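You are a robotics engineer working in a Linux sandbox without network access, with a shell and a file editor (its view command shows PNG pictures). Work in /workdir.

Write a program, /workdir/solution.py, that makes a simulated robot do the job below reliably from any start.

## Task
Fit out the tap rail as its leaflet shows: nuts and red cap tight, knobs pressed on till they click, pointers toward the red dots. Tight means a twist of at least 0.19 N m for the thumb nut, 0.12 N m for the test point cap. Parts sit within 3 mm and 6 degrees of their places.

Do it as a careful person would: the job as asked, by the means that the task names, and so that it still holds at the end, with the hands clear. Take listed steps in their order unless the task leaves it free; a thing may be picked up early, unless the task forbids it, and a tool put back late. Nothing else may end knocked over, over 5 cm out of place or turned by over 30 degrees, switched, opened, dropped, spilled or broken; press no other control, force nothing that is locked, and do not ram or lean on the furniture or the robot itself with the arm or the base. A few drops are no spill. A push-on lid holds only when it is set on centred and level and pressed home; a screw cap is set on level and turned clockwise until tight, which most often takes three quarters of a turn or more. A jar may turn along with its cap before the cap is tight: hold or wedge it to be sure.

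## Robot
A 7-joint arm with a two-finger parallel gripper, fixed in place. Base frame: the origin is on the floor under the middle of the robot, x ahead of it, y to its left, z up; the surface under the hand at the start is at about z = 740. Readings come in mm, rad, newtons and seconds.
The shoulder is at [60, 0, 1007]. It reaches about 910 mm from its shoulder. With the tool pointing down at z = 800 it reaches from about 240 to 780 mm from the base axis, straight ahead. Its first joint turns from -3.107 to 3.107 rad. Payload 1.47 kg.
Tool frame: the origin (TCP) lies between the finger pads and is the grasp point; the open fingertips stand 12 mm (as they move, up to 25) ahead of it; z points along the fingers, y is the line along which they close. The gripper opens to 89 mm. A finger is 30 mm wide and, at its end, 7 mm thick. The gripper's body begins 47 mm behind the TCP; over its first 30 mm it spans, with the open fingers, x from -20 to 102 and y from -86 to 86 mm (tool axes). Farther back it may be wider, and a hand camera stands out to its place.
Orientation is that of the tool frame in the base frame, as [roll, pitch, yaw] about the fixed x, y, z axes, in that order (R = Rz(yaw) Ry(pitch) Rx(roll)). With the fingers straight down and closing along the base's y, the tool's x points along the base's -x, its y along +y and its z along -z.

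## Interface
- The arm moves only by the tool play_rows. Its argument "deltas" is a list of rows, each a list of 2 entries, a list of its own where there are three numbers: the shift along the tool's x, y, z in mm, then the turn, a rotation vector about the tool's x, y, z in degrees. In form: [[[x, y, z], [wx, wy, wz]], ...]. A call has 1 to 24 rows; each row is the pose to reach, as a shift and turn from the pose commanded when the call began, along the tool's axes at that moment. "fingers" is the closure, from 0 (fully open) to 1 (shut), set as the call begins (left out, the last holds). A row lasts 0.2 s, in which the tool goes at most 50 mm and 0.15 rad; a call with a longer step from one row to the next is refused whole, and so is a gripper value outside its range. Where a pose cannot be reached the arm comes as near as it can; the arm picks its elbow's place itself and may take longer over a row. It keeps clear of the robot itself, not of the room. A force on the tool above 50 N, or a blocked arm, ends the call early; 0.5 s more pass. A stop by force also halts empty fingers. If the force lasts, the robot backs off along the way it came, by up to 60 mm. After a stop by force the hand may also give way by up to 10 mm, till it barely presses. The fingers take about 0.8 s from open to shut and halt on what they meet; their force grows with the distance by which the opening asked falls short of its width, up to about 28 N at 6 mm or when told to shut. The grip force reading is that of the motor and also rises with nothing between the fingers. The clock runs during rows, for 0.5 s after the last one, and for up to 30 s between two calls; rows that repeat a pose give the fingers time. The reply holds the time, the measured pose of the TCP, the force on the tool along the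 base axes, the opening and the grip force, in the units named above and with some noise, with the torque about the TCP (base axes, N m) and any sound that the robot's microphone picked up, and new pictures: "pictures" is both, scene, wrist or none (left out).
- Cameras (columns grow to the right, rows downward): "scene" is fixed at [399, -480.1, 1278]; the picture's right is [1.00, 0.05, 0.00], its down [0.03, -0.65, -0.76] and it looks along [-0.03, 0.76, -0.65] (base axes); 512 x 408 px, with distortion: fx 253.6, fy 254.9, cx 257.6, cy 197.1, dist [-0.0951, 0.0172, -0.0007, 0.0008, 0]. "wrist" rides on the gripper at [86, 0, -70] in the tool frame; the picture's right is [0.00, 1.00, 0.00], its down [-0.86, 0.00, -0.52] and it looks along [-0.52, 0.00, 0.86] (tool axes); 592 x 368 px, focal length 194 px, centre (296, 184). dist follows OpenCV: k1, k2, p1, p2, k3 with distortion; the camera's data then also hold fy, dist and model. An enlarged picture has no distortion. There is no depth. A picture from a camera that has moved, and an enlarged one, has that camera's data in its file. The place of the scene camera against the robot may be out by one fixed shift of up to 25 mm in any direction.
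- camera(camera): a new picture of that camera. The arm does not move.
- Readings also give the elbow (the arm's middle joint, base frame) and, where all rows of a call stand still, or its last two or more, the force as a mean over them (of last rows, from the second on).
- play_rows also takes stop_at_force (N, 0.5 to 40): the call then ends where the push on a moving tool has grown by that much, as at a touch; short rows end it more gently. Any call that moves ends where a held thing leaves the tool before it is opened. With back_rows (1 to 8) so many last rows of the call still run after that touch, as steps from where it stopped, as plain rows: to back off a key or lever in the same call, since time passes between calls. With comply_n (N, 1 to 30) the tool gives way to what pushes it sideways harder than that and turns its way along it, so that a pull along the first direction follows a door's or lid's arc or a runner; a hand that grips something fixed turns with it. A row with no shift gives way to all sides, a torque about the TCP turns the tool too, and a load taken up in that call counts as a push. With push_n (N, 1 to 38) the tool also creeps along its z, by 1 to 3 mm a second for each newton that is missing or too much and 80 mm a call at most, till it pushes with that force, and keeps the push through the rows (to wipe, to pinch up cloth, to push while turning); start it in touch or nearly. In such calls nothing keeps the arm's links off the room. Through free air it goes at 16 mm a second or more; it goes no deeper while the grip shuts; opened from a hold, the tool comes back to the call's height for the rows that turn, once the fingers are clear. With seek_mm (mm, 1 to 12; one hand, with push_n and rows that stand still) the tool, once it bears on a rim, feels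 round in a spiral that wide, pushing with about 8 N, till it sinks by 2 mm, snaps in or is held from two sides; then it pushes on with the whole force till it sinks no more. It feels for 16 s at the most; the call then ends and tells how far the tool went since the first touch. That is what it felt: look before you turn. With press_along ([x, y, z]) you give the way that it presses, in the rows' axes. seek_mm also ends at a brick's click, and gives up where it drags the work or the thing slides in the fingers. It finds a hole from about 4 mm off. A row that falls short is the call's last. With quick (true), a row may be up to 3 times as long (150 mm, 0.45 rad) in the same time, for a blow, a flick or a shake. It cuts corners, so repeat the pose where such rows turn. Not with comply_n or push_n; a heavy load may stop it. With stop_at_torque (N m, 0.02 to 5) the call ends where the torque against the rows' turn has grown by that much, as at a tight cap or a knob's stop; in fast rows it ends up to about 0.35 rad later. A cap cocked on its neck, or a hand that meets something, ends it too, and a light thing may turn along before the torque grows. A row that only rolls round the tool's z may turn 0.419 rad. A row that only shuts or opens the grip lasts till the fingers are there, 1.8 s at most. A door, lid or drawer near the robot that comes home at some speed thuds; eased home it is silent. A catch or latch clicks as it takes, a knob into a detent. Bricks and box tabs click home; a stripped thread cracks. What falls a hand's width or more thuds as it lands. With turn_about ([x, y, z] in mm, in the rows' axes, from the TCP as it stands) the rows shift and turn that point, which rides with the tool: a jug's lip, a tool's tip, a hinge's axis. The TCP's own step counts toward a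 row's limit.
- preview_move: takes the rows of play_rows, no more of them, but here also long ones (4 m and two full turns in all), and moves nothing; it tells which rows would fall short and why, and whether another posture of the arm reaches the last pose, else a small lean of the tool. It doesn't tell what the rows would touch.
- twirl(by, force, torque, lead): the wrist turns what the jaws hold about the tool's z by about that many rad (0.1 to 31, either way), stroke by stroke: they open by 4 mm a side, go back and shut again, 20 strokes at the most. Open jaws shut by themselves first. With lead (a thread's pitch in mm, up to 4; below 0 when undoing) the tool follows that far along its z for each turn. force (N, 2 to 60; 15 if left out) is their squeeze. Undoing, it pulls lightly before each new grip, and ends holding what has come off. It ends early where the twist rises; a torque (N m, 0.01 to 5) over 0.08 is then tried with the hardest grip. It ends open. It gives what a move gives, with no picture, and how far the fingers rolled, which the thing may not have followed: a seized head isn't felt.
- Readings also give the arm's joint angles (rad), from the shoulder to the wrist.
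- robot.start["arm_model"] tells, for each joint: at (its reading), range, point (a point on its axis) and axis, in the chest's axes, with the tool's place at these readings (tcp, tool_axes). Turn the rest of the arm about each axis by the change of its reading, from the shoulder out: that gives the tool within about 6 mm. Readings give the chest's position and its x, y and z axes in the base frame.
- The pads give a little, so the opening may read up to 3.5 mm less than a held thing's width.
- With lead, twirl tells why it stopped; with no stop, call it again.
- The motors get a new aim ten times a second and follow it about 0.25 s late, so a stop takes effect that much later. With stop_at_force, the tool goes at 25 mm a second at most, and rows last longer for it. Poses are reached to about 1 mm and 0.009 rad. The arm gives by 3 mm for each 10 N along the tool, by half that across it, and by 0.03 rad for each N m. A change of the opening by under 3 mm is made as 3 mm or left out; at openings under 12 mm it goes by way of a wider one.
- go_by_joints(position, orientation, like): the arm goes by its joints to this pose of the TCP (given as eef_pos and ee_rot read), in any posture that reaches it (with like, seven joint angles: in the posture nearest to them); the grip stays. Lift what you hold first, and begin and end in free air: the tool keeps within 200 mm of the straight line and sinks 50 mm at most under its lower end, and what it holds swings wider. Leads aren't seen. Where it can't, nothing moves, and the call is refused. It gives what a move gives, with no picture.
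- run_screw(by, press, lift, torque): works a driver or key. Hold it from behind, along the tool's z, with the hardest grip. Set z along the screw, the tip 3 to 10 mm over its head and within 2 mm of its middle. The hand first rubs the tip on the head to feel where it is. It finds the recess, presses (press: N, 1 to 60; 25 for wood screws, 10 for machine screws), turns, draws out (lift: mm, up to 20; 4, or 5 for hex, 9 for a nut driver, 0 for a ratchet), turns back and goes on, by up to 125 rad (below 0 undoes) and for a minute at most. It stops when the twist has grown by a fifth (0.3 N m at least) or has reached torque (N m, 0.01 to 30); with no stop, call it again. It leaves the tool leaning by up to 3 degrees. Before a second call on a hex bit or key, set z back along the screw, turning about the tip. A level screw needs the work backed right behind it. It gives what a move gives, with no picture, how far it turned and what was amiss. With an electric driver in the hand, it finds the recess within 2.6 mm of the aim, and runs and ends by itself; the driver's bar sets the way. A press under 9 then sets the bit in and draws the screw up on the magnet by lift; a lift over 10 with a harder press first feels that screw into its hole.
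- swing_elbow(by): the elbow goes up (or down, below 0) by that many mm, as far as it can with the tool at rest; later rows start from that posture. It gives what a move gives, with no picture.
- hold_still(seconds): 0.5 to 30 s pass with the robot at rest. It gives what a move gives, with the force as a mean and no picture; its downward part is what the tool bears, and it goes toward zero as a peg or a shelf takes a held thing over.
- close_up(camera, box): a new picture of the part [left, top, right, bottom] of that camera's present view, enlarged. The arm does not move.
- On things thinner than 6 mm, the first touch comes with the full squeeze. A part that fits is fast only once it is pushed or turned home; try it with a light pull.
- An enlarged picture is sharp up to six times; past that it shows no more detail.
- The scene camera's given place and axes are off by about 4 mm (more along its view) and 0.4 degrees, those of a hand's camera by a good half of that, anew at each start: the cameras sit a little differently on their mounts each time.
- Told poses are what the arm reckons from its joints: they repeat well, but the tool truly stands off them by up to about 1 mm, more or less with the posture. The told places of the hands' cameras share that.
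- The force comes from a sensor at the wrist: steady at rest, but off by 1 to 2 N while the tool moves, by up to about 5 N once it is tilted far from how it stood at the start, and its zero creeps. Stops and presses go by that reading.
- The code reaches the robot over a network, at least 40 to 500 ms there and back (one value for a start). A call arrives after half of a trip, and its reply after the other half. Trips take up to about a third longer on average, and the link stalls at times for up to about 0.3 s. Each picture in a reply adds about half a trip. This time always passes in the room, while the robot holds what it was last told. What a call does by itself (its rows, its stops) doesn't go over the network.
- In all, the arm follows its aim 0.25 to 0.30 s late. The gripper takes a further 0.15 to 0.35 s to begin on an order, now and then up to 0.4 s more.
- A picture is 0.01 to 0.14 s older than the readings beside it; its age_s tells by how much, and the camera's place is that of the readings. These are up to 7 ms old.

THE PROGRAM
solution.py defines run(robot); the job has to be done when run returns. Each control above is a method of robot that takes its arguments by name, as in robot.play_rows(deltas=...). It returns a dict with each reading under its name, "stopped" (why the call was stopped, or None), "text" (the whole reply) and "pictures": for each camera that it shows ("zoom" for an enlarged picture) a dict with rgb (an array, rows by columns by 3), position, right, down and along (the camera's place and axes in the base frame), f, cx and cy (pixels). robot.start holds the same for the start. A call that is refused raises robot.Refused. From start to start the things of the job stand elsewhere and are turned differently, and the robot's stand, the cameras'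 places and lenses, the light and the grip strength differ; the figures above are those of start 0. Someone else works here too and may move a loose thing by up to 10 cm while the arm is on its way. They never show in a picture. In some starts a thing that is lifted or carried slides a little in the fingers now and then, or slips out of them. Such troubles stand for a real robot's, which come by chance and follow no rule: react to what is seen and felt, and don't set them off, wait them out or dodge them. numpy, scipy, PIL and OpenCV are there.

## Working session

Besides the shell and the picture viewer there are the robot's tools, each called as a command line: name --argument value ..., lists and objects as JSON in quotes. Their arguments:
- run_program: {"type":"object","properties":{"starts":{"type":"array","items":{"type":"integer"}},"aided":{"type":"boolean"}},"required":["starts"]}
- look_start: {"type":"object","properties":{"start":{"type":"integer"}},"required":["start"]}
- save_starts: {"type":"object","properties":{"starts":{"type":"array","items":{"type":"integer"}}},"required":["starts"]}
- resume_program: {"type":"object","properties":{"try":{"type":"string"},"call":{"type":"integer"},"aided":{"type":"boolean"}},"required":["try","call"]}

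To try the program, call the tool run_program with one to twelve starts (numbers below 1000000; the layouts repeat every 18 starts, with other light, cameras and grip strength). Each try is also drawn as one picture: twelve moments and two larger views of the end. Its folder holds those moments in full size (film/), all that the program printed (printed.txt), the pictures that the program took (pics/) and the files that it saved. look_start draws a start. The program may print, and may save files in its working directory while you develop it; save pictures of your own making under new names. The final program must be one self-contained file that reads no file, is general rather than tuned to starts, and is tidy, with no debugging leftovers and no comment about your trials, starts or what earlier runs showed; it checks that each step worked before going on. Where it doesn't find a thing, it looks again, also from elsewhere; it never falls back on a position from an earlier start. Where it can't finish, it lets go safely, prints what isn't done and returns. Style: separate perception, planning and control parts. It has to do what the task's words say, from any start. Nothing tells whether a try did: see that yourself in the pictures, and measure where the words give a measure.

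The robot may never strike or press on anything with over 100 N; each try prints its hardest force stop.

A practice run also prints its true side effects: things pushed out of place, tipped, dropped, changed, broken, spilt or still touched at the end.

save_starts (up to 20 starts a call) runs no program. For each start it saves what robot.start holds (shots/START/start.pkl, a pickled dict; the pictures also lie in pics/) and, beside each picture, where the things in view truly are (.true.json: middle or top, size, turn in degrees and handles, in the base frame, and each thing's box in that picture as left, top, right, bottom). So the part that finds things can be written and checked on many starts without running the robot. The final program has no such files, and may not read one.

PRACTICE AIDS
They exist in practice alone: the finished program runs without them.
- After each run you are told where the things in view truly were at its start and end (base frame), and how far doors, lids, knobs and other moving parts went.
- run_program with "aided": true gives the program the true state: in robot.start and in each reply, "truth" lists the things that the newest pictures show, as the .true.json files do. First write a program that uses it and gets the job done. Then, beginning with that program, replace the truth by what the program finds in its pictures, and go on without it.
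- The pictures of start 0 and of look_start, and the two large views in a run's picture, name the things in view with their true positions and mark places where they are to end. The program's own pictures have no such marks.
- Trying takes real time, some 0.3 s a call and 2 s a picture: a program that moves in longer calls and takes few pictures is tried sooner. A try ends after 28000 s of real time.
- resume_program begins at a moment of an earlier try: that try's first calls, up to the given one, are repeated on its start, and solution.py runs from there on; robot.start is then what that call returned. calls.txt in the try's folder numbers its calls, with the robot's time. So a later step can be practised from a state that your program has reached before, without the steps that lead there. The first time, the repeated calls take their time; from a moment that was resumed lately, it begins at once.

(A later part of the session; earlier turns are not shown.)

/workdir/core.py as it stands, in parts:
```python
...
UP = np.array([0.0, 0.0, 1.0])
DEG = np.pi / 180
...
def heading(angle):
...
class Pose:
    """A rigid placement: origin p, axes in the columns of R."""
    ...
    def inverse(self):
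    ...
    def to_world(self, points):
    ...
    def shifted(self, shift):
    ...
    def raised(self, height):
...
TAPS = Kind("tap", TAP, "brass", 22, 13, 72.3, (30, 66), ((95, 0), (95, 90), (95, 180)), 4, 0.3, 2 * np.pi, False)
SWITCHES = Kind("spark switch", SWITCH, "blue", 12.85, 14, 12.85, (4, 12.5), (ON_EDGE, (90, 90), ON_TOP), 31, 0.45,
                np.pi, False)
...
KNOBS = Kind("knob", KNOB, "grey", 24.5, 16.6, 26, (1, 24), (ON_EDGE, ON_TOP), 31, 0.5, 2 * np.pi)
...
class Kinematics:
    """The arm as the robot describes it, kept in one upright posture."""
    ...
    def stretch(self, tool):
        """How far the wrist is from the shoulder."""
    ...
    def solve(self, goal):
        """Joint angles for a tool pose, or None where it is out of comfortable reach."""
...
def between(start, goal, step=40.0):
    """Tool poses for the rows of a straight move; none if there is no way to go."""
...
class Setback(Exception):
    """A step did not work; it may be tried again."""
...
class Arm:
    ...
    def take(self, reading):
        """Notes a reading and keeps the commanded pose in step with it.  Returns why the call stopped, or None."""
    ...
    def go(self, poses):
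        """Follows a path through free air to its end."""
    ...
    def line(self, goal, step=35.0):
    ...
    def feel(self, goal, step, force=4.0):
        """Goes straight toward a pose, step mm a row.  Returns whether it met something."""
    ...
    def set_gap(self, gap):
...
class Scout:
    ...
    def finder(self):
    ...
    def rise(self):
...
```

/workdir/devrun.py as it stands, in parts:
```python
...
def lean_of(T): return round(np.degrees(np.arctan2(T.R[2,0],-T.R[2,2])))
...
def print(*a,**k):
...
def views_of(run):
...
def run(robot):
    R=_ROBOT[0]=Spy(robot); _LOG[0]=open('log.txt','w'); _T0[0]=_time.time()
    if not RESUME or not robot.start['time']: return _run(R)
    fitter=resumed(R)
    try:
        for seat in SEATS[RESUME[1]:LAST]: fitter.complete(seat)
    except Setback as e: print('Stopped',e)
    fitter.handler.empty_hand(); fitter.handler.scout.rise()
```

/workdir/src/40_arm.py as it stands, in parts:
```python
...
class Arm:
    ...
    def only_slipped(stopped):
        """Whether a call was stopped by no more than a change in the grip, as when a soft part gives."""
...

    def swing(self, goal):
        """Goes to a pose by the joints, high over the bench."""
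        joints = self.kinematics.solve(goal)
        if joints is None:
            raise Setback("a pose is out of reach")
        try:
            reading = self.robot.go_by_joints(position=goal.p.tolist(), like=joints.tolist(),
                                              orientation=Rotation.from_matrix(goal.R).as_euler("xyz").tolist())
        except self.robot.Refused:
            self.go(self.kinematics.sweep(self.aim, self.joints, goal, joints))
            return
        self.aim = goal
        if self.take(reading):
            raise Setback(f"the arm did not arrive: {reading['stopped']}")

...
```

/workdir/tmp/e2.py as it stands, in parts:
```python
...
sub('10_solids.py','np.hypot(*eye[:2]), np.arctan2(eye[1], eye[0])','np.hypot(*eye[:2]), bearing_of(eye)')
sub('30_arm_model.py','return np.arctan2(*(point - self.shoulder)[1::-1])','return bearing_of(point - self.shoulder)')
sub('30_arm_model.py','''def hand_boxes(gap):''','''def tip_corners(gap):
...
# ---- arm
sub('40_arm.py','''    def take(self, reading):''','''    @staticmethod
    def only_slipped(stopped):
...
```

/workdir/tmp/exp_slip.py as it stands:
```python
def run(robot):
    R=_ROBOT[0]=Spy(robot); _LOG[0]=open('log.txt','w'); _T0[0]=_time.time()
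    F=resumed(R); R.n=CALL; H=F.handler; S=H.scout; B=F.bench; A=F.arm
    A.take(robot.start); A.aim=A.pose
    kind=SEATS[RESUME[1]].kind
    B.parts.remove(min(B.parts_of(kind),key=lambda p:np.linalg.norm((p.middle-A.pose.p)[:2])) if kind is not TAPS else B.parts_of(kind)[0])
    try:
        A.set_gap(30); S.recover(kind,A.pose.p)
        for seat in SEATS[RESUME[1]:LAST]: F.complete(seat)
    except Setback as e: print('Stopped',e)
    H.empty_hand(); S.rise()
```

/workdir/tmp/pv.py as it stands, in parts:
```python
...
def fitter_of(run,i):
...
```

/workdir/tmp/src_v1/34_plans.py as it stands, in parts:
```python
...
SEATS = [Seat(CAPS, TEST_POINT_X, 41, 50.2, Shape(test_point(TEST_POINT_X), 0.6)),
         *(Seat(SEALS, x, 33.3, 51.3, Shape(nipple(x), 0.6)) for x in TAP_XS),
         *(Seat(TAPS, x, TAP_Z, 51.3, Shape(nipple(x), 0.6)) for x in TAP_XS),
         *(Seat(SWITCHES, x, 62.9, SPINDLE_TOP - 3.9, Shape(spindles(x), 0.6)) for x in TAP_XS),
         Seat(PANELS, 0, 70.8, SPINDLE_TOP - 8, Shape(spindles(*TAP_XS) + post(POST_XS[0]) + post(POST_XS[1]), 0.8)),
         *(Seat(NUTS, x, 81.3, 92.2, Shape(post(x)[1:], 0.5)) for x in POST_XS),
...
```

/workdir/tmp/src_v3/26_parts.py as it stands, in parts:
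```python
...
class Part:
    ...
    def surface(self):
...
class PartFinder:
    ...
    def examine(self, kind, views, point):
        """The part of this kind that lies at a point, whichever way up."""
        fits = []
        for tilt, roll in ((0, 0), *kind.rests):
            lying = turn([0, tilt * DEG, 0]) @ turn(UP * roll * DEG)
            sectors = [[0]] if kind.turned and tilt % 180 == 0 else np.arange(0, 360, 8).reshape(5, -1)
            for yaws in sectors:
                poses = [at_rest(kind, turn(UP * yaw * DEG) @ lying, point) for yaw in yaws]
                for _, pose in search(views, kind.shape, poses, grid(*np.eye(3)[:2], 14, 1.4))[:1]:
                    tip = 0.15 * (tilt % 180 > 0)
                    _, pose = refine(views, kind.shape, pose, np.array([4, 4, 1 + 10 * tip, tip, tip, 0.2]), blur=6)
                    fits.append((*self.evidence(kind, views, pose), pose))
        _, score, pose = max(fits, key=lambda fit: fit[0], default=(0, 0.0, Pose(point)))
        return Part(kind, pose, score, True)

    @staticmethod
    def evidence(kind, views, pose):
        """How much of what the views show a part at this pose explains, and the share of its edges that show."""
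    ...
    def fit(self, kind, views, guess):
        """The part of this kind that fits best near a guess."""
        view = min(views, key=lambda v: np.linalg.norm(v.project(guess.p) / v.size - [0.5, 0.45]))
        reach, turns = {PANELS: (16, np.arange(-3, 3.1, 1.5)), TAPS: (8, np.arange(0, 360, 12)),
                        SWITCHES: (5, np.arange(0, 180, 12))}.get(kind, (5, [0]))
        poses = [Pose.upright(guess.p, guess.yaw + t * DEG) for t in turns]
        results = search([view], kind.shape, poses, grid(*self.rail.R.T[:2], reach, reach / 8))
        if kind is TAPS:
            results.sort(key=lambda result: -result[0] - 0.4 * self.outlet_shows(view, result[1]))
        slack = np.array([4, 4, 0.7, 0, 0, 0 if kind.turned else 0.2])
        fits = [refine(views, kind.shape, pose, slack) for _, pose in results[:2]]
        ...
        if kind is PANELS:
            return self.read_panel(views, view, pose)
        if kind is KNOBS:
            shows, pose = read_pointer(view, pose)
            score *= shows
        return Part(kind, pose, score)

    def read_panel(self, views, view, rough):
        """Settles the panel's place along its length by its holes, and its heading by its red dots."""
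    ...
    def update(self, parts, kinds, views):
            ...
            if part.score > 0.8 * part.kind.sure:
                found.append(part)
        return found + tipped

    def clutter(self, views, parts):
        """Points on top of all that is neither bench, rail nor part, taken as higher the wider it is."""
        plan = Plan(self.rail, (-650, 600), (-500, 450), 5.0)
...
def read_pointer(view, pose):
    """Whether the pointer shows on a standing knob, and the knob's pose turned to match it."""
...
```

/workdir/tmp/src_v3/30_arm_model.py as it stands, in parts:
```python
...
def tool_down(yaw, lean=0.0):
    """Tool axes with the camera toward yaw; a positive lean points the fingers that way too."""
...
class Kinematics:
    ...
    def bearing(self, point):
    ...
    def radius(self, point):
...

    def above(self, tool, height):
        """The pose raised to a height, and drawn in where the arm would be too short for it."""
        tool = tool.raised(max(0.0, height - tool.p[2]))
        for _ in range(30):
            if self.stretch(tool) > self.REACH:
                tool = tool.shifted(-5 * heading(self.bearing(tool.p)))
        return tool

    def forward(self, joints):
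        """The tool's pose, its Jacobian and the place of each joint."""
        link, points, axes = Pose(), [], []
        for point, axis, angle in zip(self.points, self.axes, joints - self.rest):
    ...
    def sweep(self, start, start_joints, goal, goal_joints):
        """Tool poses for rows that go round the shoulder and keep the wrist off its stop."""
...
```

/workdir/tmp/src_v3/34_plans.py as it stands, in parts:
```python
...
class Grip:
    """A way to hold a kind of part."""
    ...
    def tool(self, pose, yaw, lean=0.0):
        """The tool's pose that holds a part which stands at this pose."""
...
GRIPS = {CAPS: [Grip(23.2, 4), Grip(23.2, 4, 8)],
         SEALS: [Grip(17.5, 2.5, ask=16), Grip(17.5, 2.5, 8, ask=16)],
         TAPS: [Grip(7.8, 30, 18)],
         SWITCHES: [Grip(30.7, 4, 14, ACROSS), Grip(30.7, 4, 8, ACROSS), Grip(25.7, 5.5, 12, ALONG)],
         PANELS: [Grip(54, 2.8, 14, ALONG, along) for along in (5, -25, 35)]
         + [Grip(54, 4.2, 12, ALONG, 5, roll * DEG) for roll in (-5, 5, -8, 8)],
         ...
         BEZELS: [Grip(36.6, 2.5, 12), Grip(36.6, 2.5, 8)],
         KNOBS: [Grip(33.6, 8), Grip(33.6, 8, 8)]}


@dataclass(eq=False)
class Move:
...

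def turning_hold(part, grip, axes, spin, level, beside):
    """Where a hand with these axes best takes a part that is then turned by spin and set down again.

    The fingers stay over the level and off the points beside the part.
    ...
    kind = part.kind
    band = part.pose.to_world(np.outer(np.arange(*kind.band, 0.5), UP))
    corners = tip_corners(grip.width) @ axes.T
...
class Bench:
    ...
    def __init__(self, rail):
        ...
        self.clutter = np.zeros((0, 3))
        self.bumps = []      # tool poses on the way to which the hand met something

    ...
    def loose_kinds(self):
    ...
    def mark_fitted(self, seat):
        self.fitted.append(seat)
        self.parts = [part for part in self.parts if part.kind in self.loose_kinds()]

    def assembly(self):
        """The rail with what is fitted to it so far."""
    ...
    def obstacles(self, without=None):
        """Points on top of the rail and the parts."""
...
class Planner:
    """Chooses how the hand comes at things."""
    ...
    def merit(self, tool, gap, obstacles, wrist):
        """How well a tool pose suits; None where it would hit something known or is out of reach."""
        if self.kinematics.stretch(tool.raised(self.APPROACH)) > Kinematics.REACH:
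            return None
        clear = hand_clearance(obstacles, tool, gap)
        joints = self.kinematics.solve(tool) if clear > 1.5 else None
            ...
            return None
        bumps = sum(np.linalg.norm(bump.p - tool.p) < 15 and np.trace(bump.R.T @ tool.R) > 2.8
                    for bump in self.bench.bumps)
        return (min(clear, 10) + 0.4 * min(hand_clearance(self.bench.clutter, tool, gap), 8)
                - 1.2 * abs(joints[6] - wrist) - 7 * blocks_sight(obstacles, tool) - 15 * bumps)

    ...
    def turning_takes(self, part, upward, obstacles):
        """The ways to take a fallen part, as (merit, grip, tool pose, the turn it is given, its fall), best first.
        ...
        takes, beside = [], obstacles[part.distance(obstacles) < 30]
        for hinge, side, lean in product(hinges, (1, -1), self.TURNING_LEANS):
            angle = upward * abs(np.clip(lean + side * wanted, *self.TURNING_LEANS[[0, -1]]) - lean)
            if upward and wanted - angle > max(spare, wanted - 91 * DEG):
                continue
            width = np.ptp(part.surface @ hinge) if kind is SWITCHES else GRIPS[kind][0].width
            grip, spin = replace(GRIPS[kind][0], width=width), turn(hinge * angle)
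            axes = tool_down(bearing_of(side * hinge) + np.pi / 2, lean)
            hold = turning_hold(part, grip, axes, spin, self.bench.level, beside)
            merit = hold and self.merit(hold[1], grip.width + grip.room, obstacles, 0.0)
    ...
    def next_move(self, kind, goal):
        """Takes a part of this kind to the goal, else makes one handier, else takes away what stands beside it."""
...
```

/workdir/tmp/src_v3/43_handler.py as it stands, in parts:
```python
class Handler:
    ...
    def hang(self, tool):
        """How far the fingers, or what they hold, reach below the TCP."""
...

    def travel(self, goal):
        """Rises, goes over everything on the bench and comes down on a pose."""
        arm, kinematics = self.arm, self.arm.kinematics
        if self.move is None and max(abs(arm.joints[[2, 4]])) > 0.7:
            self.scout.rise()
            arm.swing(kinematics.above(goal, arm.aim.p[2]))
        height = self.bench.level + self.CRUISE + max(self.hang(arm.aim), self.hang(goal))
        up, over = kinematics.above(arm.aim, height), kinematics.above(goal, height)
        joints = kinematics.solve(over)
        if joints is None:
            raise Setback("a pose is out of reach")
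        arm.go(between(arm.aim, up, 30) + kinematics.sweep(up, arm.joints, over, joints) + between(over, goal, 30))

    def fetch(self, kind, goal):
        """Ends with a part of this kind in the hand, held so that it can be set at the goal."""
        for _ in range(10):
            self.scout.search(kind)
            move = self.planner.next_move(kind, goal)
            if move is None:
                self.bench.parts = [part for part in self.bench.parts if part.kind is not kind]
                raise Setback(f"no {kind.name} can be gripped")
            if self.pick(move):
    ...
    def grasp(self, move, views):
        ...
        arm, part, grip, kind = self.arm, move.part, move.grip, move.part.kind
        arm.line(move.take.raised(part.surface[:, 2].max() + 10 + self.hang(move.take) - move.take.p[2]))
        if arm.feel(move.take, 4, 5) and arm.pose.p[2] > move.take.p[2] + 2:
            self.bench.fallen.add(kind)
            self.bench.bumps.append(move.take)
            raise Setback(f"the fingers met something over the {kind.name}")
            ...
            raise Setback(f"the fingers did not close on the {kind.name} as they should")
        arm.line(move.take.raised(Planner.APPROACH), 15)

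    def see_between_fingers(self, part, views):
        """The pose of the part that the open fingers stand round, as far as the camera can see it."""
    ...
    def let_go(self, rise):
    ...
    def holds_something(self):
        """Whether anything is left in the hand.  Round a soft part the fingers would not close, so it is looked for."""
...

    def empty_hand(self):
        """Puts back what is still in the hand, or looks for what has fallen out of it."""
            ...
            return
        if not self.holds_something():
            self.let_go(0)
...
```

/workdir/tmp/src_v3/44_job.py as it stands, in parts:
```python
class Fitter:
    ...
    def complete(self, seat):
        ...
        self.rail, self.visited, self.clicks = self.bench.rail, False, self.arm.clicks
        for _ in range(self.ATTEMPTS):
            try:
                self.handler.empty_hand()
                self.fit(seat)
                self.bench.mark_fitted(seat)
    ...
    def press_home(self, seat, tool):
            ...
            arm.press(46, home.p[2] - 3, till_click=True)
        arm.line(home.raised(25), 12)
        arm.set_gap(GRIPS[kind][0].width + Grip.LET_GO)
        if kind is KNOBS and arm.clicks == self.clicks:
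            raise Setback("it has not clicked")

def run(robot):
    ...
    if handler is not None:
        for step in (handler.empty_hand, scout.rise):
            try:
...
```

```bash
cd /workdir; cat > tmp/e.py <<'E'
from tmp.ed import *
f='src/43_handler.py'
sub(f,'''        if self.move is None and max(abs(arm.joints[[2, 4]])) > 0.7:
''','''        if self.move is None and (arm.aim.tilt < 170 * DEG or max(abs(arm.joints[[2, 4]])) > 0.7):
''')
sub(f,'''        joints = kinematics.solve(over)
        if joints is None:
''','''        joints = next((found for found in map(kinematics.solve, (over, goal)) if found is not None), None)
        if joints is None:
''')
sub(f,'''                self.bench.parts = [part for part in self.bench.parts if part.kind is not kind]
''','''                self.bench.forget(kind)
''')
sub(f,'''        arm.line(move.take.raised(part.surface[:, 2].max() + 10 + self.hang(move.take) - move.take.p[2]))
        if arm.feel(move.take, 4, 5) and arm.pose.p[2] > move.take.p[2] + 2:
            self.bench.fallen.add(kind)
''','''        if arm.feel(move.take, 4.5, 5) and arm.pose.p[2] > move.take.p[2] + 2:
            part.examined = False
            self.bench.fallen.add(kind)
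''')
sub(f,'''        arm.line(move.take.raised(Planner.APPROACH), 15)

    def see''','''        if arm.feel(move.take.raised(10), 5, 40):
            self.let_go(Planner.APPROACH)
            raise Setback(f"the {kind.name} does not come away")
        arm.line(move.take.raised(Planner.APPROACH), 15)

    def see''')
between(f,'    def empty_hand(self):','        if not self.holds_something():','''    def back_off(self):
        """Lifts the hand gently after a setback and empties it.  What does not come along is let go."""
        if self.arm.feel(self.arm.aim.raised(45), 4.5, 25):
            self.move = None
            self.arm.set_gap(self.arm.gap + Grip.LET_GO)
            self.arm.feel(self.arm.aim.raised(45), 4.5, 25)
        if self.move is not None:
            self.empty_hand()

    def empty_hand(self):
        """Puts back what is still in the hand, or looks for what has fallen out of it."""
        move = self.move
''')
f='src/44_job.py'
sub(f,'''        for _ in range(self.ATTEMPTS):
            try:
                self.handler.empty_hand()
''','''        for attempt in range(self.ATTEMPTS):
            try:
                if attempt:
                    self.handler.back_off()
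''')
sub(f,'''        arm.line(home.raised(25), 12)
        arm.set_gap(GRIPS[kind][0].width + Grip.LET_GO)
        if kind is KNOBS and arm.clicks == self.clicks:
''','''        if kind is KNOBS:
            arm.line(home.raised(25), 12)
        arm.set_gap(GRIPS[kind][0].width + Grip.LET_GO)  # round a nipple, they may have closed on it
        arm.line(home.raised(25), 12)
        if kind is KNOBS and arm.clicks == self.clicks:
''')
sub(f,"for step in (handler.empty_hand, scout.rise):","for step in (handler.back_off, scout.rise):")
f='src/26_parts.py'
sub(f,'''default=(0, 0.0, Pose(point)))
        return Part(kind, pose, score, True)
''','''default=(0, 0.0, Pose(point)))
        if kind is KNOBS and pose.tilt < DEG:
            pose = read_pointer(views[0], pose)[1]
        return Part(kind, pose, score, True)
''')
sub(f,'''                found.append(part)
        return found + tipped
''','''                found.append(part)
        for new in found:
            new.examined = any(old.examined and np.linalg.norm(old.middle - new.middle) < 4 for old in parts)
        return found + tipped
''')
f='src/34_plans.py'
sub(f,'''    def assembly(self):''','''    def forget(self, kind):
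        self.parts, self.bumps = [part for part in self.parts if part.kind is not kind], []

    def assembly(self):''')
sub(f,'''        if self.kinematics.stretch(tool.raised(self.APPROACH)) > Kinematics.REACH:
            return None
''','''        if self.kinematics.stretch(tool.raised(self.APPROACH)) > Kinematics.REACH or any(
                np.linalg.norm(bump.p - tool.p) < 15 and np.trace(bump.R.T @ tool.R) > 2.8 for bump in self.bench.bumps):
            return None
''')
sub(f,'''        bumps = sum(np.linalg.norm(bump.p - tool.p) < 15 and np.trace(bump.R.T @ tool.R) > 2.8
                    for bump in self.bench.bumps)
''','')
sub(f," - 15 * bumps)",")")
# fallen parts: more than one stretch to grip
sub(f,'''def turning_hold(part, grip, axes, spin, level, beside):
    """Where a hand with these axes best takes a part that is then turned by spin and set down again.
''','''def turning_hold(part, grip, band, axes, spin, level, beside):
    """Where a hand with these axes best takes a band of a part that is then turned by spin and set down again.
''')
sub(f,"np.outer(np.arange(*kind.band, 0.5), UP))","np.outer(np.arange(*band, 0.5), UP))")
sub(f,'''        for hinge, side, lean in product(hinges, (1, -1), self.TURNING_LEANS):
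''','''        bands = [(kind.band, GRIPS[kind][0].width)] + [TAP_FOOT] * (kind is TAPS and not upward)
        for (band, width), hinge, side, lean in product(bands, hinges, (1, -1), self.TURNING_LEANS):
''')
sub(f,"if kind is SWITCHES else GRIPS[kind][0].width\n","if kind is SWITCHES else width\n")
sub(f,"turning_hold(part, grip, axes, spin, self.bench.level, beside)","turning_hold(part, grip, band, axes, spin, self.bench.level, beside)")
sub(f,'''         KNOBS: [Grip(33.6, 8), Grip(33.6, 8, 8)]}
''','''         KNOBS: [Grip(33.6, 8), Grip(33.6, 8, 8)]}
# The band and the width by which a fallen tap is moved where its spindle cannot be reached.
TAP_FOOT = ((1, 11), 23.4)
''')
sub('devrun.py',"fitter.handler.empty_hand(); fitter","fitter.handler.back_off(); fitter")
sub('tmp/exp_slip.py',"H.empty_hand(); S.rise()","H.back_off(); S.rise()")
E
python3 tmp/e.py 2>&1 || ./py tmp/e.py; echo "" > exp.py; ./mkexp; sed -n '/def back_off/,$p' src/43_handler.py
cat > tmp/t.py <<'E'
from tmp.pv import *
import time
F=fitter_of('037_start39',6); K=F.arm.kinematics; B=F.bench; P=F.planner; S=F.handler.scout
V=views_of('037_start39'); views=[V[n] for n in (320,323,326,329)]
for v in views: v.screens.append((B.assembly(),B.rail))
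part=S.finder.examine(TAPS,views,np.array([552.5,313.3,B.level-.4])); print(part.score,part.pose.p,part.pose.R)
B.parts=[p for p in B.parts if p.kind is not TAPS]+[part]
t=time.time()
for up in (True,False):
    T=P.turning_takes(part,up,B.obstacles(part)); print(up,[(round(a[0],1),a[1].width,lean_of(a[2]),round(a[4],1)) for a in T])
m=P.next_move(TAPS,B.rail@SEATS[6].pose); print(time.time()-t, m.grip, m.goal.p, m.goal.tilt/DEG, lean_of(m.take), m.take.inverse().to_world(part.pose.p))
E
./py tmp/t.py
```

```text
Traceback (most recent call last):
  File "/workdir/tmp/e.py", line 3, in <module>
    sub(f,'''        if self.move is None and max(abs(arm.joints[[2, 4]])) > 0.7:
    ~~~^^^^^^^^^^^^^^^^^^^^^^^^^^^^^^^^^^^^^^^^^^^^^^^^^^^^^^^^^^^^^^^^^^^^^^^^^^
  File "/workdir/tmp/ed.py", line 3, in sub
    path='/workdir/src/'+path; s=open(path).read()
                                 ~~~~^^^^^^
FileNotFoundError: [Errno 2] No such file or directory: '/workdir/src/src/43_handler.py'
0.4989528705295419 [548.23 325.96 752.1 ] [[ 0.93 -0.04  0.36]
 [ 0.36  0.07 -0.93]
 [ 0.02  1.    0.08]]
True []
False []Traceback (most recent call last):
  File "/workdir/tmp/e.py", line 3, in <module>
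    sub(f,'''        if self.move is None and max(abs(arm.joints[[2, 4]])) > 0.7:
    ~~~^^^^^^^^^^^^^^^^^^^^^^^^^^^^^^^^^^^^^^^^^^^^^^^^^^^^^^^^^^^^^^^^^^^^^^^^^^
    ''','''        if self.move is None and (arm.aim.tilt < 170 * DEG or max(abs(arm.joints[[2, 4]])) > 0.7):
    ^^^^^^^^^^^^^^^^^^^^^^^^^^^^^^^^^^^^^^^^^^^^^^^^^^^^^^^^^^^^^^^^^^^^^^^^^^^^^^^^^^^^^^^^^^^^^^^^^^^^^^^^^
    ''')
    ^^^^
  File "/workdir/tmp/ed.py", line 3, in sub
    path='/workdir/src/'+path; s=open(path).read()
                                 ~~~~^^^^^^
FileNotFoundError: [Errno 2] No such file or directory: '/workdir/src/src/43_handler.py'
Traceback (most recent call last):
  File "/workdir/tmp/t.py", line 11, in <module>
    m=P.next_move(TAPS,B.rail@SEATS[6].pose); print(time.time()-t, m.grip, m.goal.p, m.goal.tilt/DEG, lean_of(m.take), m.take.inverse().to_world(part.pose.p))
                                                                   ^^^^^^
AttributeError: 'NoneType' object has no attribute 'grip'
```

```bash
cd /workdir; sed -i "s#f='src/#f='#; s#sub('devrun.py'#sub('../devrun.py'#; s#sub('tmp/exp_slip.py'#sub('../tmp/exp_slip.py'#" tmp/e.py; ./py tmp/e.py; ./mkexp; sed -n '/def back_off/,$p' src/43_handler.py; ./py tmp/t.py
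```

```text
    def back_off(self):
        """Lifts the hand gently after a setback and empties it.  What does not come along is let go."""
        if self.arm.feel(self.arm.aim.raised(45), 4.5, 25):
            self.move = None
            self.arm.set_gap(self.arm.gap + Grip.LET_GO)
            self.arm.feel(self.arm.aim.raised(45), 4.5, 25)
        if self.move is not None:
            self.empty_hand()

    def empty_hand(self):
        """Puts back what is still in the hand, or looks for what has fallen out of it."""
        move = self.move
        if not self.holds_something():
            self.let_go(0)
            self.scout.recover(move.part.kind, self.arm.pose.p)
        elif move.part.surface[:, 2].min() < self.bench.level + 5 and not move.grip.roll:
            self.put_down(move.take)
        else:
            spots = self.planner.free_spots(move.part)
            if not spots:
                raise Setback("there is no room to set a part down")
            self.put_down(spots[0] @ move.part.pose.inverse() @ move.take @ move.grip.rolled.inverse())


0.4989528705295419 [548.23 325.96 752.1 ] [[ 0.93 -0.04  0.36]
 [ 0.36  0.07 -0.93]
 [ 0.02  1.    0.08]]
True []
False [(np.float64(30.3), 23.4, -15, np.float64(0.0)), (np.float64(29.1), 23.4, 15, np.float64(0.0)), (np.float64(28.6), 23.4, 0, np.float64(0.0)), (np.float64(25.0), 23.4, 0, np.float64(0.0)), (np.float64(24.7), 23.4, 15, np.float64(0.0)), (np.float64(11.6), 23.4, 60, np.float64(0.0))]
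6.151893615722656 Grip(width=23.4, tips=30, room=18, turns=(), along=0.0, roll=0.0, ask=0.0) [388.01 254.78 752.58] 85.60167873804626 -15 [-2.97  0.   20.93]
```

```bash
cd /workdir; (echo "RESUME=('037_start39',6); CALL=312; LAST=7"; cat tmp/exp_slip.py) > exp.py; ./mkexp
```

```text
(no output)
```

resume_program --try "037_start39" --call 312

```text
start 39: the program ran to its end; ended at 817 s after 59 calls; force stops 0; side effects: none; picture: runs/040_start39/film.png
truly, at the start (base frame, mm): tap seal middle [541.0, 147.0, 744.0], turned -170.0 degrees; gas tap middle [308.0, 187.0, 776.0], turned 110.0 degrees; spark switch middle [476.0, 82.0, 746.0], turned -179.0 degrees; bezel middle [386.0, 103.0, 744.0], turned 167.0 degrees; tap seal middle [521.0, 358.0, 744.0], turned 154.0 degrees; gas tap middle [533.0, 237.0, 776.0], turned 110.0 degrees; spark switch middle [614.0, -149.0, 746.0], turned 8.0 degrees; bezel middle [497.0, -58.0, 744.0], turned -111.0 degrees; tap seal middle [370.0, 228.0, 744.0], turned 55.0 degrees; gas tap middle [661.0, 376.0, 776.0], turned 47.0 degrees; spark switch middle [718.0, -61.0, 746.0], turned 58.0 degrees; bezel middle [446.0, 152.0, 744.0], turned 6.0 degrees; control panel middle [705.0, 147.0, 745.0], turned -86.0 degrees; control knob middle [673.0, -170.0, 753.0], turned 178.0 degrees; control knob middle [481.0, -147.0, 753.0], turned -33.0 degrees; control knob middle [748.0, -177.0, 753.0], turned 134.0 degrees
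truly, at the end (base frame, mm): gas tap middle [607.0, 185.0, 818.0], turned -90.0 degrees; spark switch middle [476.0, 82.0, 746.0], turned -179.0 degrees; bezel middle [386.0, 103.0, 744.0], turned 167.0 degrees; gas tap middle [606.0, 115.0, 818.0], turned -90.0 degrees; spark switch middle [614.0, -149.0, 746.0], turned 8.0 degrees; bezel middle [497.0, -58.0, 744.0], turned -111.0 degrees; gas tap middle [370.0, 222.0, 767.0], turned -28.0 degrees; spark switch middle [718.0, -61.0, 746.0], turned 58.0 degrees; bezel middle [446.0, 152.0, 744.0], turned 6.0 degrees; control panel middle [705.0, 147.0, 745.0], turned -86.0 degrees; control knob middle [673.0, -170.0, 753.0], turned 178.0 degrees; control knob middle [481.0, -147.0, 753.0], turned -33.0 degrees; control knob middle [748.0, -177.0, 753.0], turned 134.0 degrees; thumb nut middle [538.0, -153.0, 747.0], turned -173.0 degrees; thumb nut middle [418.0, 324.0, 747.0], turned 157.0 degrees; test point cap middle [593.0, -63.0, 790.0], turned 168.0 degrees
tap at x = 70 on the rail: a pose is out of reach
tap at x = 70 on the rail: a pose is out of reach
tap at x = 70 on the rail: a pose is out of reach
tap at x = 70 on the rail: a pose is out of reach
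tap at x = 70 on the rail: a pose is out of reach
tap at x = 70 on the rail: a pose is out of reach
tap at x = 70 on the rail: a pose is out of reach
tap at x = 70 on the rail: a pose is out of reach
Stopped the tap at x = 70 on the rail could not be fitted
```

```bash
cd /workdir; cat runs/040_start39/log.txt | cut -c1-200
```

```text
   examine #329 tap [554.01 312.28] -> 0.47 [556.29 305.16 753.83] axis [ 0.35 -0.94  0.06]
SEAT 6 tap at x = 70 on the rail call 329 t 674.9 real 81 j [ 0.81  0.63  0.01  1.07 -0.27  1.58 -1.09]
   next_move tap RELOCATE to [388.25 254.69 752.73] tilt 87 -> 87 grip 23+18 lean -15 -> -15 clear 28.22 5.93
   look_at tap [548.7  325.76] -> 0.62 [-0.64  0.5  -0.  ] 1.81
   grasp gap 23.9 27.2 [-2.4   0.   19.22] foot z 11.44
   feel met at [0.16 0.57 2.82] [-0.39  0.2   1.58] [ 0.05 -0.03 -0.02]
   examine #363 tap [381.43 242.56] -> 0.59 [377.12 234.38 753.23] axis [-0.47 -0.88  0.01]
   put_down #363
   next_move tap RELOCATE to [333.17 370.3  740.87] tilt 90 -> 0 grip 8+18 lean -32 -> 58 clear 48.97 60.0
PRINT #363 tap at x = 70 on the rail: a pose is out of reach
   next_move tap RELOCATE to [333.17 370.3  740.87] tilt 90 -> 0 grip 8+18 lean -32 -> 58 clear 48.97 60.0
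PRINT #364 tap at x = 70 on the rail: a pose is out of reach
   next_move tap RELOCATE to [333.17 370.3  740.87] tilt 90 -> 0 grip 8+18 lean -32 -> 58 clear 48.97 60.0
PRINT #365 tap at x = 70 on the rail: a pose is out of reach
   next_move tap RELOCATE to [333.17 370.3  740.87] tilt 90 -> 0 grip 8+18 lean -32 -> 58 clear 48.97 60.0
PRINT #366 tap at x = 70 on the rail: a pose is out of reach
   next_move tap RELOCATE to [333.17 370.3  740.87] tilt 90 -> 0 grip 8+18 lean -32 -> 58 clear 48.97 60.0
PRINT #367 tap at x = 70 on the rail: a pose is out of reach
   next_move tap RELOCATE to [333.17 370.3  740.87] tilt 90 -> 0 grip 8+18 lean -32 -> 58 clear 48.97 60.0
PRINT #368 tap at x = 70 on the rail: a pose is out of reach
   next_move tap RELOCATE to [333.17 370.3  740.87] tilt 90 -> 0 grip 8+18 lean -32 -> 58 clear 48.97 60.0
PRINT #369 tap at x = 70 on the rail: a pose is out of reach
   next_move tap RELOCATE to [333.17 370.3  740.87] tilt 90 -> 0 grip 8+18 lean -32 -> 58 clear 48.97 60.0
PRINT #370 tap at x = 70 on the rail: a pose is out of reach
PRINT #370 Stopped the tap at x = 70 on the rail could not be fitted
```

```bash
cd /workdir; cat > tmp/e.py <<'E'
from tmp.ed import *
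between('30_arm_model.py','    def above(self','    def forward(','''    def above(self, tool, height):
        """The pose raised to a height, and drawn in or pushed out where the arm could not hold it there."""
        tool = tool.raised(max(0.0, height - tool.p[2]))
        outward = heading(self.bearing(tool.p - self.WRIST * tool.R[:, 2]))
        for _ in range(30):
            if self.stretch(tool) > self.REACH:
                tool = tool.shifted(-5 * outward)
        poses = (tool.shifted(shift * outward) for shift in range(0, 150, 10))
        return next((pose for pose in poses if self.solve(pose) is not None), tool)

''')
f='43_handler.py'
between(f,'    def travel(self, goal):','    def fetch(','''    def travel(self, goal):
        """Rises, goes over everything on the bench and comes down on a pose.  One that fails is not planned again."""
        arm, kinematics = self.arm, self.arm.kinematics
        try:
            if self.move is None and (arm.aim.tilt < 170 * DEG or max(abs(arm.joints[[2, 4]])) > 0.7):
                self.scout.rise()
                arm.swing(kinematics.above(goal, arm.aim.p[2]))
            height = self.bench.level + self.CRUISE + max(self.hang(arm.aim), self.hang(goal))
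            up, over = kinematics.above(arm.aim, height), kinematics.above(goal, height)
            path = kinematics.sweep(up, arm.joints, over, arm.posture(over))
            arm.go(between(arm.aim, up, 30) + path + between(over, goal, 30))
        except Setback as setback:
            if not arm.only_slipped(str(setback)):
                self.bench.bumps.append(goal)
            raise

''')
f='40_arm.py'
sub(f,'''    def swing(self, goal):
        """Goes to a pose by the joints, high over the bench."""
        joints = self.kinematics.solve(goal)
        if joints is None:
            raise Setback("a pose is out of reach")
''','''    def posture(self, goal):
        joints = self.kinematics.solve(goal)
        if joints is None:
            raise Setback("a pose is out of reach")
        return joints

    def swing(self, goal):
        """Goes to a pose by the joints, high over the bench."""
        joints = self.posture(goal)
''')
f='34_plans.py'
sub(f,'''        if self.kinematics.stretch(tool.raised(self.APPROACH)) > Kinematics.REACH or any(
                np.linalg.norm(bump.p - tool.p) < 15 and np.trace(bump.R.T @ tool.R) > 2.8 for bump in self.bench.bumps):
''','''        if self.kinematics.stretch(tool.raised(self.APPROACH)) > Kinematics.REACH or self.bench.bumped(tool):
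''')
sub(f,'''    def assembly(self):''','''    def bumped(self, tool):
        return any(np.hypot(*(bump.p - tool.p)[:2]) < 15 and np.trace(bump.R.T @ tool.R) > 2.8 for bump in self.bumps)

    def assembly(self):''')
sub(f,"# tool poses on the way to which the hand met something","# tool poses that the hand could not get to")
sub(f,'''        self.parts = [part for part in self.parts if part.kind in self.loose_kinds()]
''','''        self.parts, self.bumps = [part for part in self.parts if part.kind in self.loose_kinds()], []
''')
E
./py tmp/e.py; ./mkexp
cat > tmp/t.py <<'E'
from tmp.pv import *
F=fitter_of('037_start39',6); K=F.arm.kinematics; B=F.bench; P=F.planner; S=F.handler.scout
# how often is a pose that the planner accepts unsolvable at cruise heights?
rng=np.random.default_rng(0); n=bad=0; sh=[]
for _ in range(2500):
    T=Pose(K.shoulder*[1,1,0]+heading(rng.uniform(-1,1))*rng.uniform(200,800)+UP*(B.level+30),tool_down(rng.uniform(-np.pi,np.pi),rng.choice([-32,-15,0,15,30,45,60])*DEG))
    if K.solve(T) is None or K.solve(T.raised(80)) is None: continue
    n+=1
    for h in (160,200,290):
        A=K.above(T,B.level+h); sh.append(np.hypot(*(A.p-T.p)[:2]))
        if K.solve(A) is None:
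            bad+=1
            if bad<12: print(h,round(K.radius(T.p)),lean_of(T),K.solve(T.raised(80)))
print(n,bad,np.percentile(sh,[50,80,95,100]))
E
./py tmp/t.py
```

```text
290 678 45 [ 0.15  1.08  0.    0.85 -0.75  1.49  2.01]
290 693 0 [0.78 0.94 0.   0.96 0.   1.24 0.91]
290 556 60 [-0.2   1.12  0.    0.86  0.7   1.96 -2.39]
200 602 45 [-0.95  1.12  0.    0.75  0.57  1.82 -2.32]
290 602 45 [-0.95  1.12  0.    0.75  0.57  1.82 -2.32]
200 664 15 [-0.92  1.06  0.    0.73 -0.18  1.54  2.38]
290 664 15 [-0.92  1.06  0.    0.73 -0.18  1.54  2.38]
290 500 60 [-1.1   1.06  0.    0.94  0.5   2.07 -2.62]
290 580 -32 [0.6  0.92 0.   1.01 0.32 1.67 0.58]
200 680 30 [ 0.75  1.05  0.    0.81 -0.5   1.45  1.97]
290 680 30 [ 0.75  1.05  0.    0.81 -0.5   1.45  1.97]
1397 119 [  0.    0.   12.5 140. ]
```

```bash
cd /workdir; cat > tmp/e.py <<'E'
from tmp.ed import *
between('30_arm_model.py','    def above(self','    def forward(','''    def above(self, tool, height):
        """The pose raised to a height, and drawn in or pushed out where the arm could not hold it there."""
        tool = tool.raised(max(0.0, height - tool.p[2]))
        outward = heading(self.bearing(tool.p - self.WRIST * tool.R[:, 2]))
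        poses = [tool.shifted(shift * outward) for shift in sorted(range(-200, 151, 8), key=abs)]
        poses = [pose for pose in poses if self.stretch(pose) < self.REACH] or [tool]
        return next((pose for pose in poses if self.solve(pose) is not None), poses[0])

''')
E
./py tmp/e.py; ./mkexp; ./py tmp/t.py
```

```text
160 443 45 [-1.02 -0.04  0.    2.56 -2.28  0.23  2.47]
160 423 45 [ 0.   -0.1   0.    2.63  2.31  0.23 -2.5 ]
200 423 45 [ 0.   -0.1   0.    2.63  2.31  0.23 -2.5 ]
290 519 -15 [ 0.11  0.18  0.    2.27 -0.12  0.44 -2.85]
1397 4 [  0.   0.  16. 136.]
```

resume_program --try "037_start39" --call 312

```text
start 39: the program ran to its end; ended at 953 s after 117 calls; force stops 0; side effects: none; picture: runs/041_start39/film.png
truly, at the start (base frame, mm): tap seal middle [541.0, 147.0, 744.0], turned -170.0 degrees; gas tap middle [308.0, 187.0, 776.0], turned 110.0 degrees; spark switch middle [476.0, 82.0, 746.0], turned -179.0 degrees; bezel middle [386.0, 103.0, 744.0], turned 167.0 degrees; tap seal middle [521.0, 358.0, 744.0], turned 154.0 degrees; gas tap middle [533.0, 237.0, 776.0], turned 110.0 degrees; spark switch middle [614.0, -149.0, 746.0], turned 8.0 degrees; bezel middle [497.0, -58.0, 744.0], turned -111.0 degrees; tap seal middle [370.0, 228.0, 744.0], turned 55.0 degrees; gas tap middle [661.0, 376.0, 776.0], turned 47.0 degrees; spark switch middle [718.0, -61.0, 746.0], turned 58.0 degrees; bezel middle [446.0, 152.0, 744.0], turned 6.0 degrees; control panel middle [705.0, 147.0, 745.0], turned -86.0 degrees; control knob middle [673.0, -170.0, 753.0], turned 178.0 degrees; control knob middle [481.0, -147.0, 753.0], turned -33.0 degrees; control knob middle [748.0, -177.0, 753.0], turned 134.0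 degrees
truly, at the end (base frame, mm): tap seal middle [593.0, 115.0, 778.0], turned 62.0 degrees; gas tap middle [607.0, 185.0, 818.0], turned -90.0 degrees; spark switch middle [476.0, 82.0, 746.0], turned -179.0 degrees; bezel middle [386.0, 103.0, 744.0], turned 167.0 degrees; gas tap middle [606.0, 115.0, 818.0], turned -90.0 degrees; spark switch middle [614.0, -149.0, 746.0], turned 8.0 degrees; bezel middle [497.0, -58.0, 744.0], turned -111.0 degrees; gas tap middle [607.0, 45.0, 818.0], turned -90.0 degrees; spark switch middle [718.0, -61.0, 746.0], turned 58.0 degrees; bezel middle [446.0, 152.0, 744.0], turned 6.0 degrees; control panel middle [705.0, 147.0, 745.0], turned -86.0 degrees; control knob middle [673.0, -170.0, 753.0], turned 178.0 degrees; control knob middle [481.0, -147.0, 753.0], turned -33.0 degrees; control knob middle [748.0, -177.0, 753.0], turned 134.0 degrees; thumb nut middle [538.0, -153.0, 747.0], turned -173.0 degrees; thumb nut middle [418.0, 324.0, 747.0], turned 157.0 degrees
```

```bash
cd /workdir; cat runs/041_start39/log.txt | cut -c1-200
```

```text
   examine #329 tap [553.73 311.87] -> 0.48 [556.1  305.92 753.1 ] axis [ 0.36 -0.93  0.07]
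SEAT 6 tap at x = 70 on the rail call 329 t 674.5 real 81 j [ 0.81  0.63  0.    1.07 -0.26  1.58 -1.09]
   next_move tap RELOCATE to [387.91 254.85 752.77] tilt 86 -> 86 grip 23+18 lean -15 -> -15 clear 29.39 8.51
   look_at tap [548.15 326.38] -> 0.64 [ 0.21 -1.13 -0.  ] 1.15
   grasp gap 23.9 28.0 [-2.57  0.   19.16] foot z 11.53
   feel met at [0.05 0.15 1.62] [-0.38  0.12  0.72] [ 0.01 -0.01 -0.03]
   examine #363 tap [380.84 241.4 ] -> 0.6 [377.61 234.89 752.94] axis [-0.46 -0.89  0.  ]
   put_down #363
   next_move tap RELOCATE to [333.17 370.3  740.87] tilt 90 -> 0 grip 8+18 lean -32 -> 58 clear 48.92 60.0
   look_at tap [387.71 254.44] -> 0.56 [-0.32 -0.05 -0.  ] -0.04
   grasp gap 8.0 28.0 [-37.05   0.    46.03] foot z 12.16
   feel met at [ 0.09 -0.53  1.97] [0.4  0.17 1.76] [-0.03 -0.03  0.03]
   examine #400 tap [335.52 368.96] -> 0.61 [333.9  369.59 761.79] axis [-0. -0.  1.]
   put_down #400
   next_move tap direct tilt 0 -> 0 grip 8+18 lean 0 -> 0 clear 60.0 60.0
   look_at tap [333.71 369.42] -> 0.57 [ 0.79 -0.26  1.01] -1.53
   grasp gap 8.0 27.6 [-0.3   0.   55.74] foot z -1.24
   sight_held 0.49 [-0.3   0.06 -0.03] -0.03 | free 0.51 [-1.19 -0.22  0.85] [ 0.56 -1.89  0.66]
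   sight_pin [ 0.27  0.1  -0.17]
   feel met at [0.17 0.05 3.49] [-0.13  0.37  0.94] [-0.01  0.01  0.  ]
   insert [ 0.13  0.08 -0.51]
   sight_seated 0.61 [ 0.05  0.03 -0.82] -0.47
```

```bash
cd /workdir; echo "" > exp.py; ./mkexp; rm -rf tmp/src_v4; cp -r src tmp/src_v4
```

```text
(no output)
```

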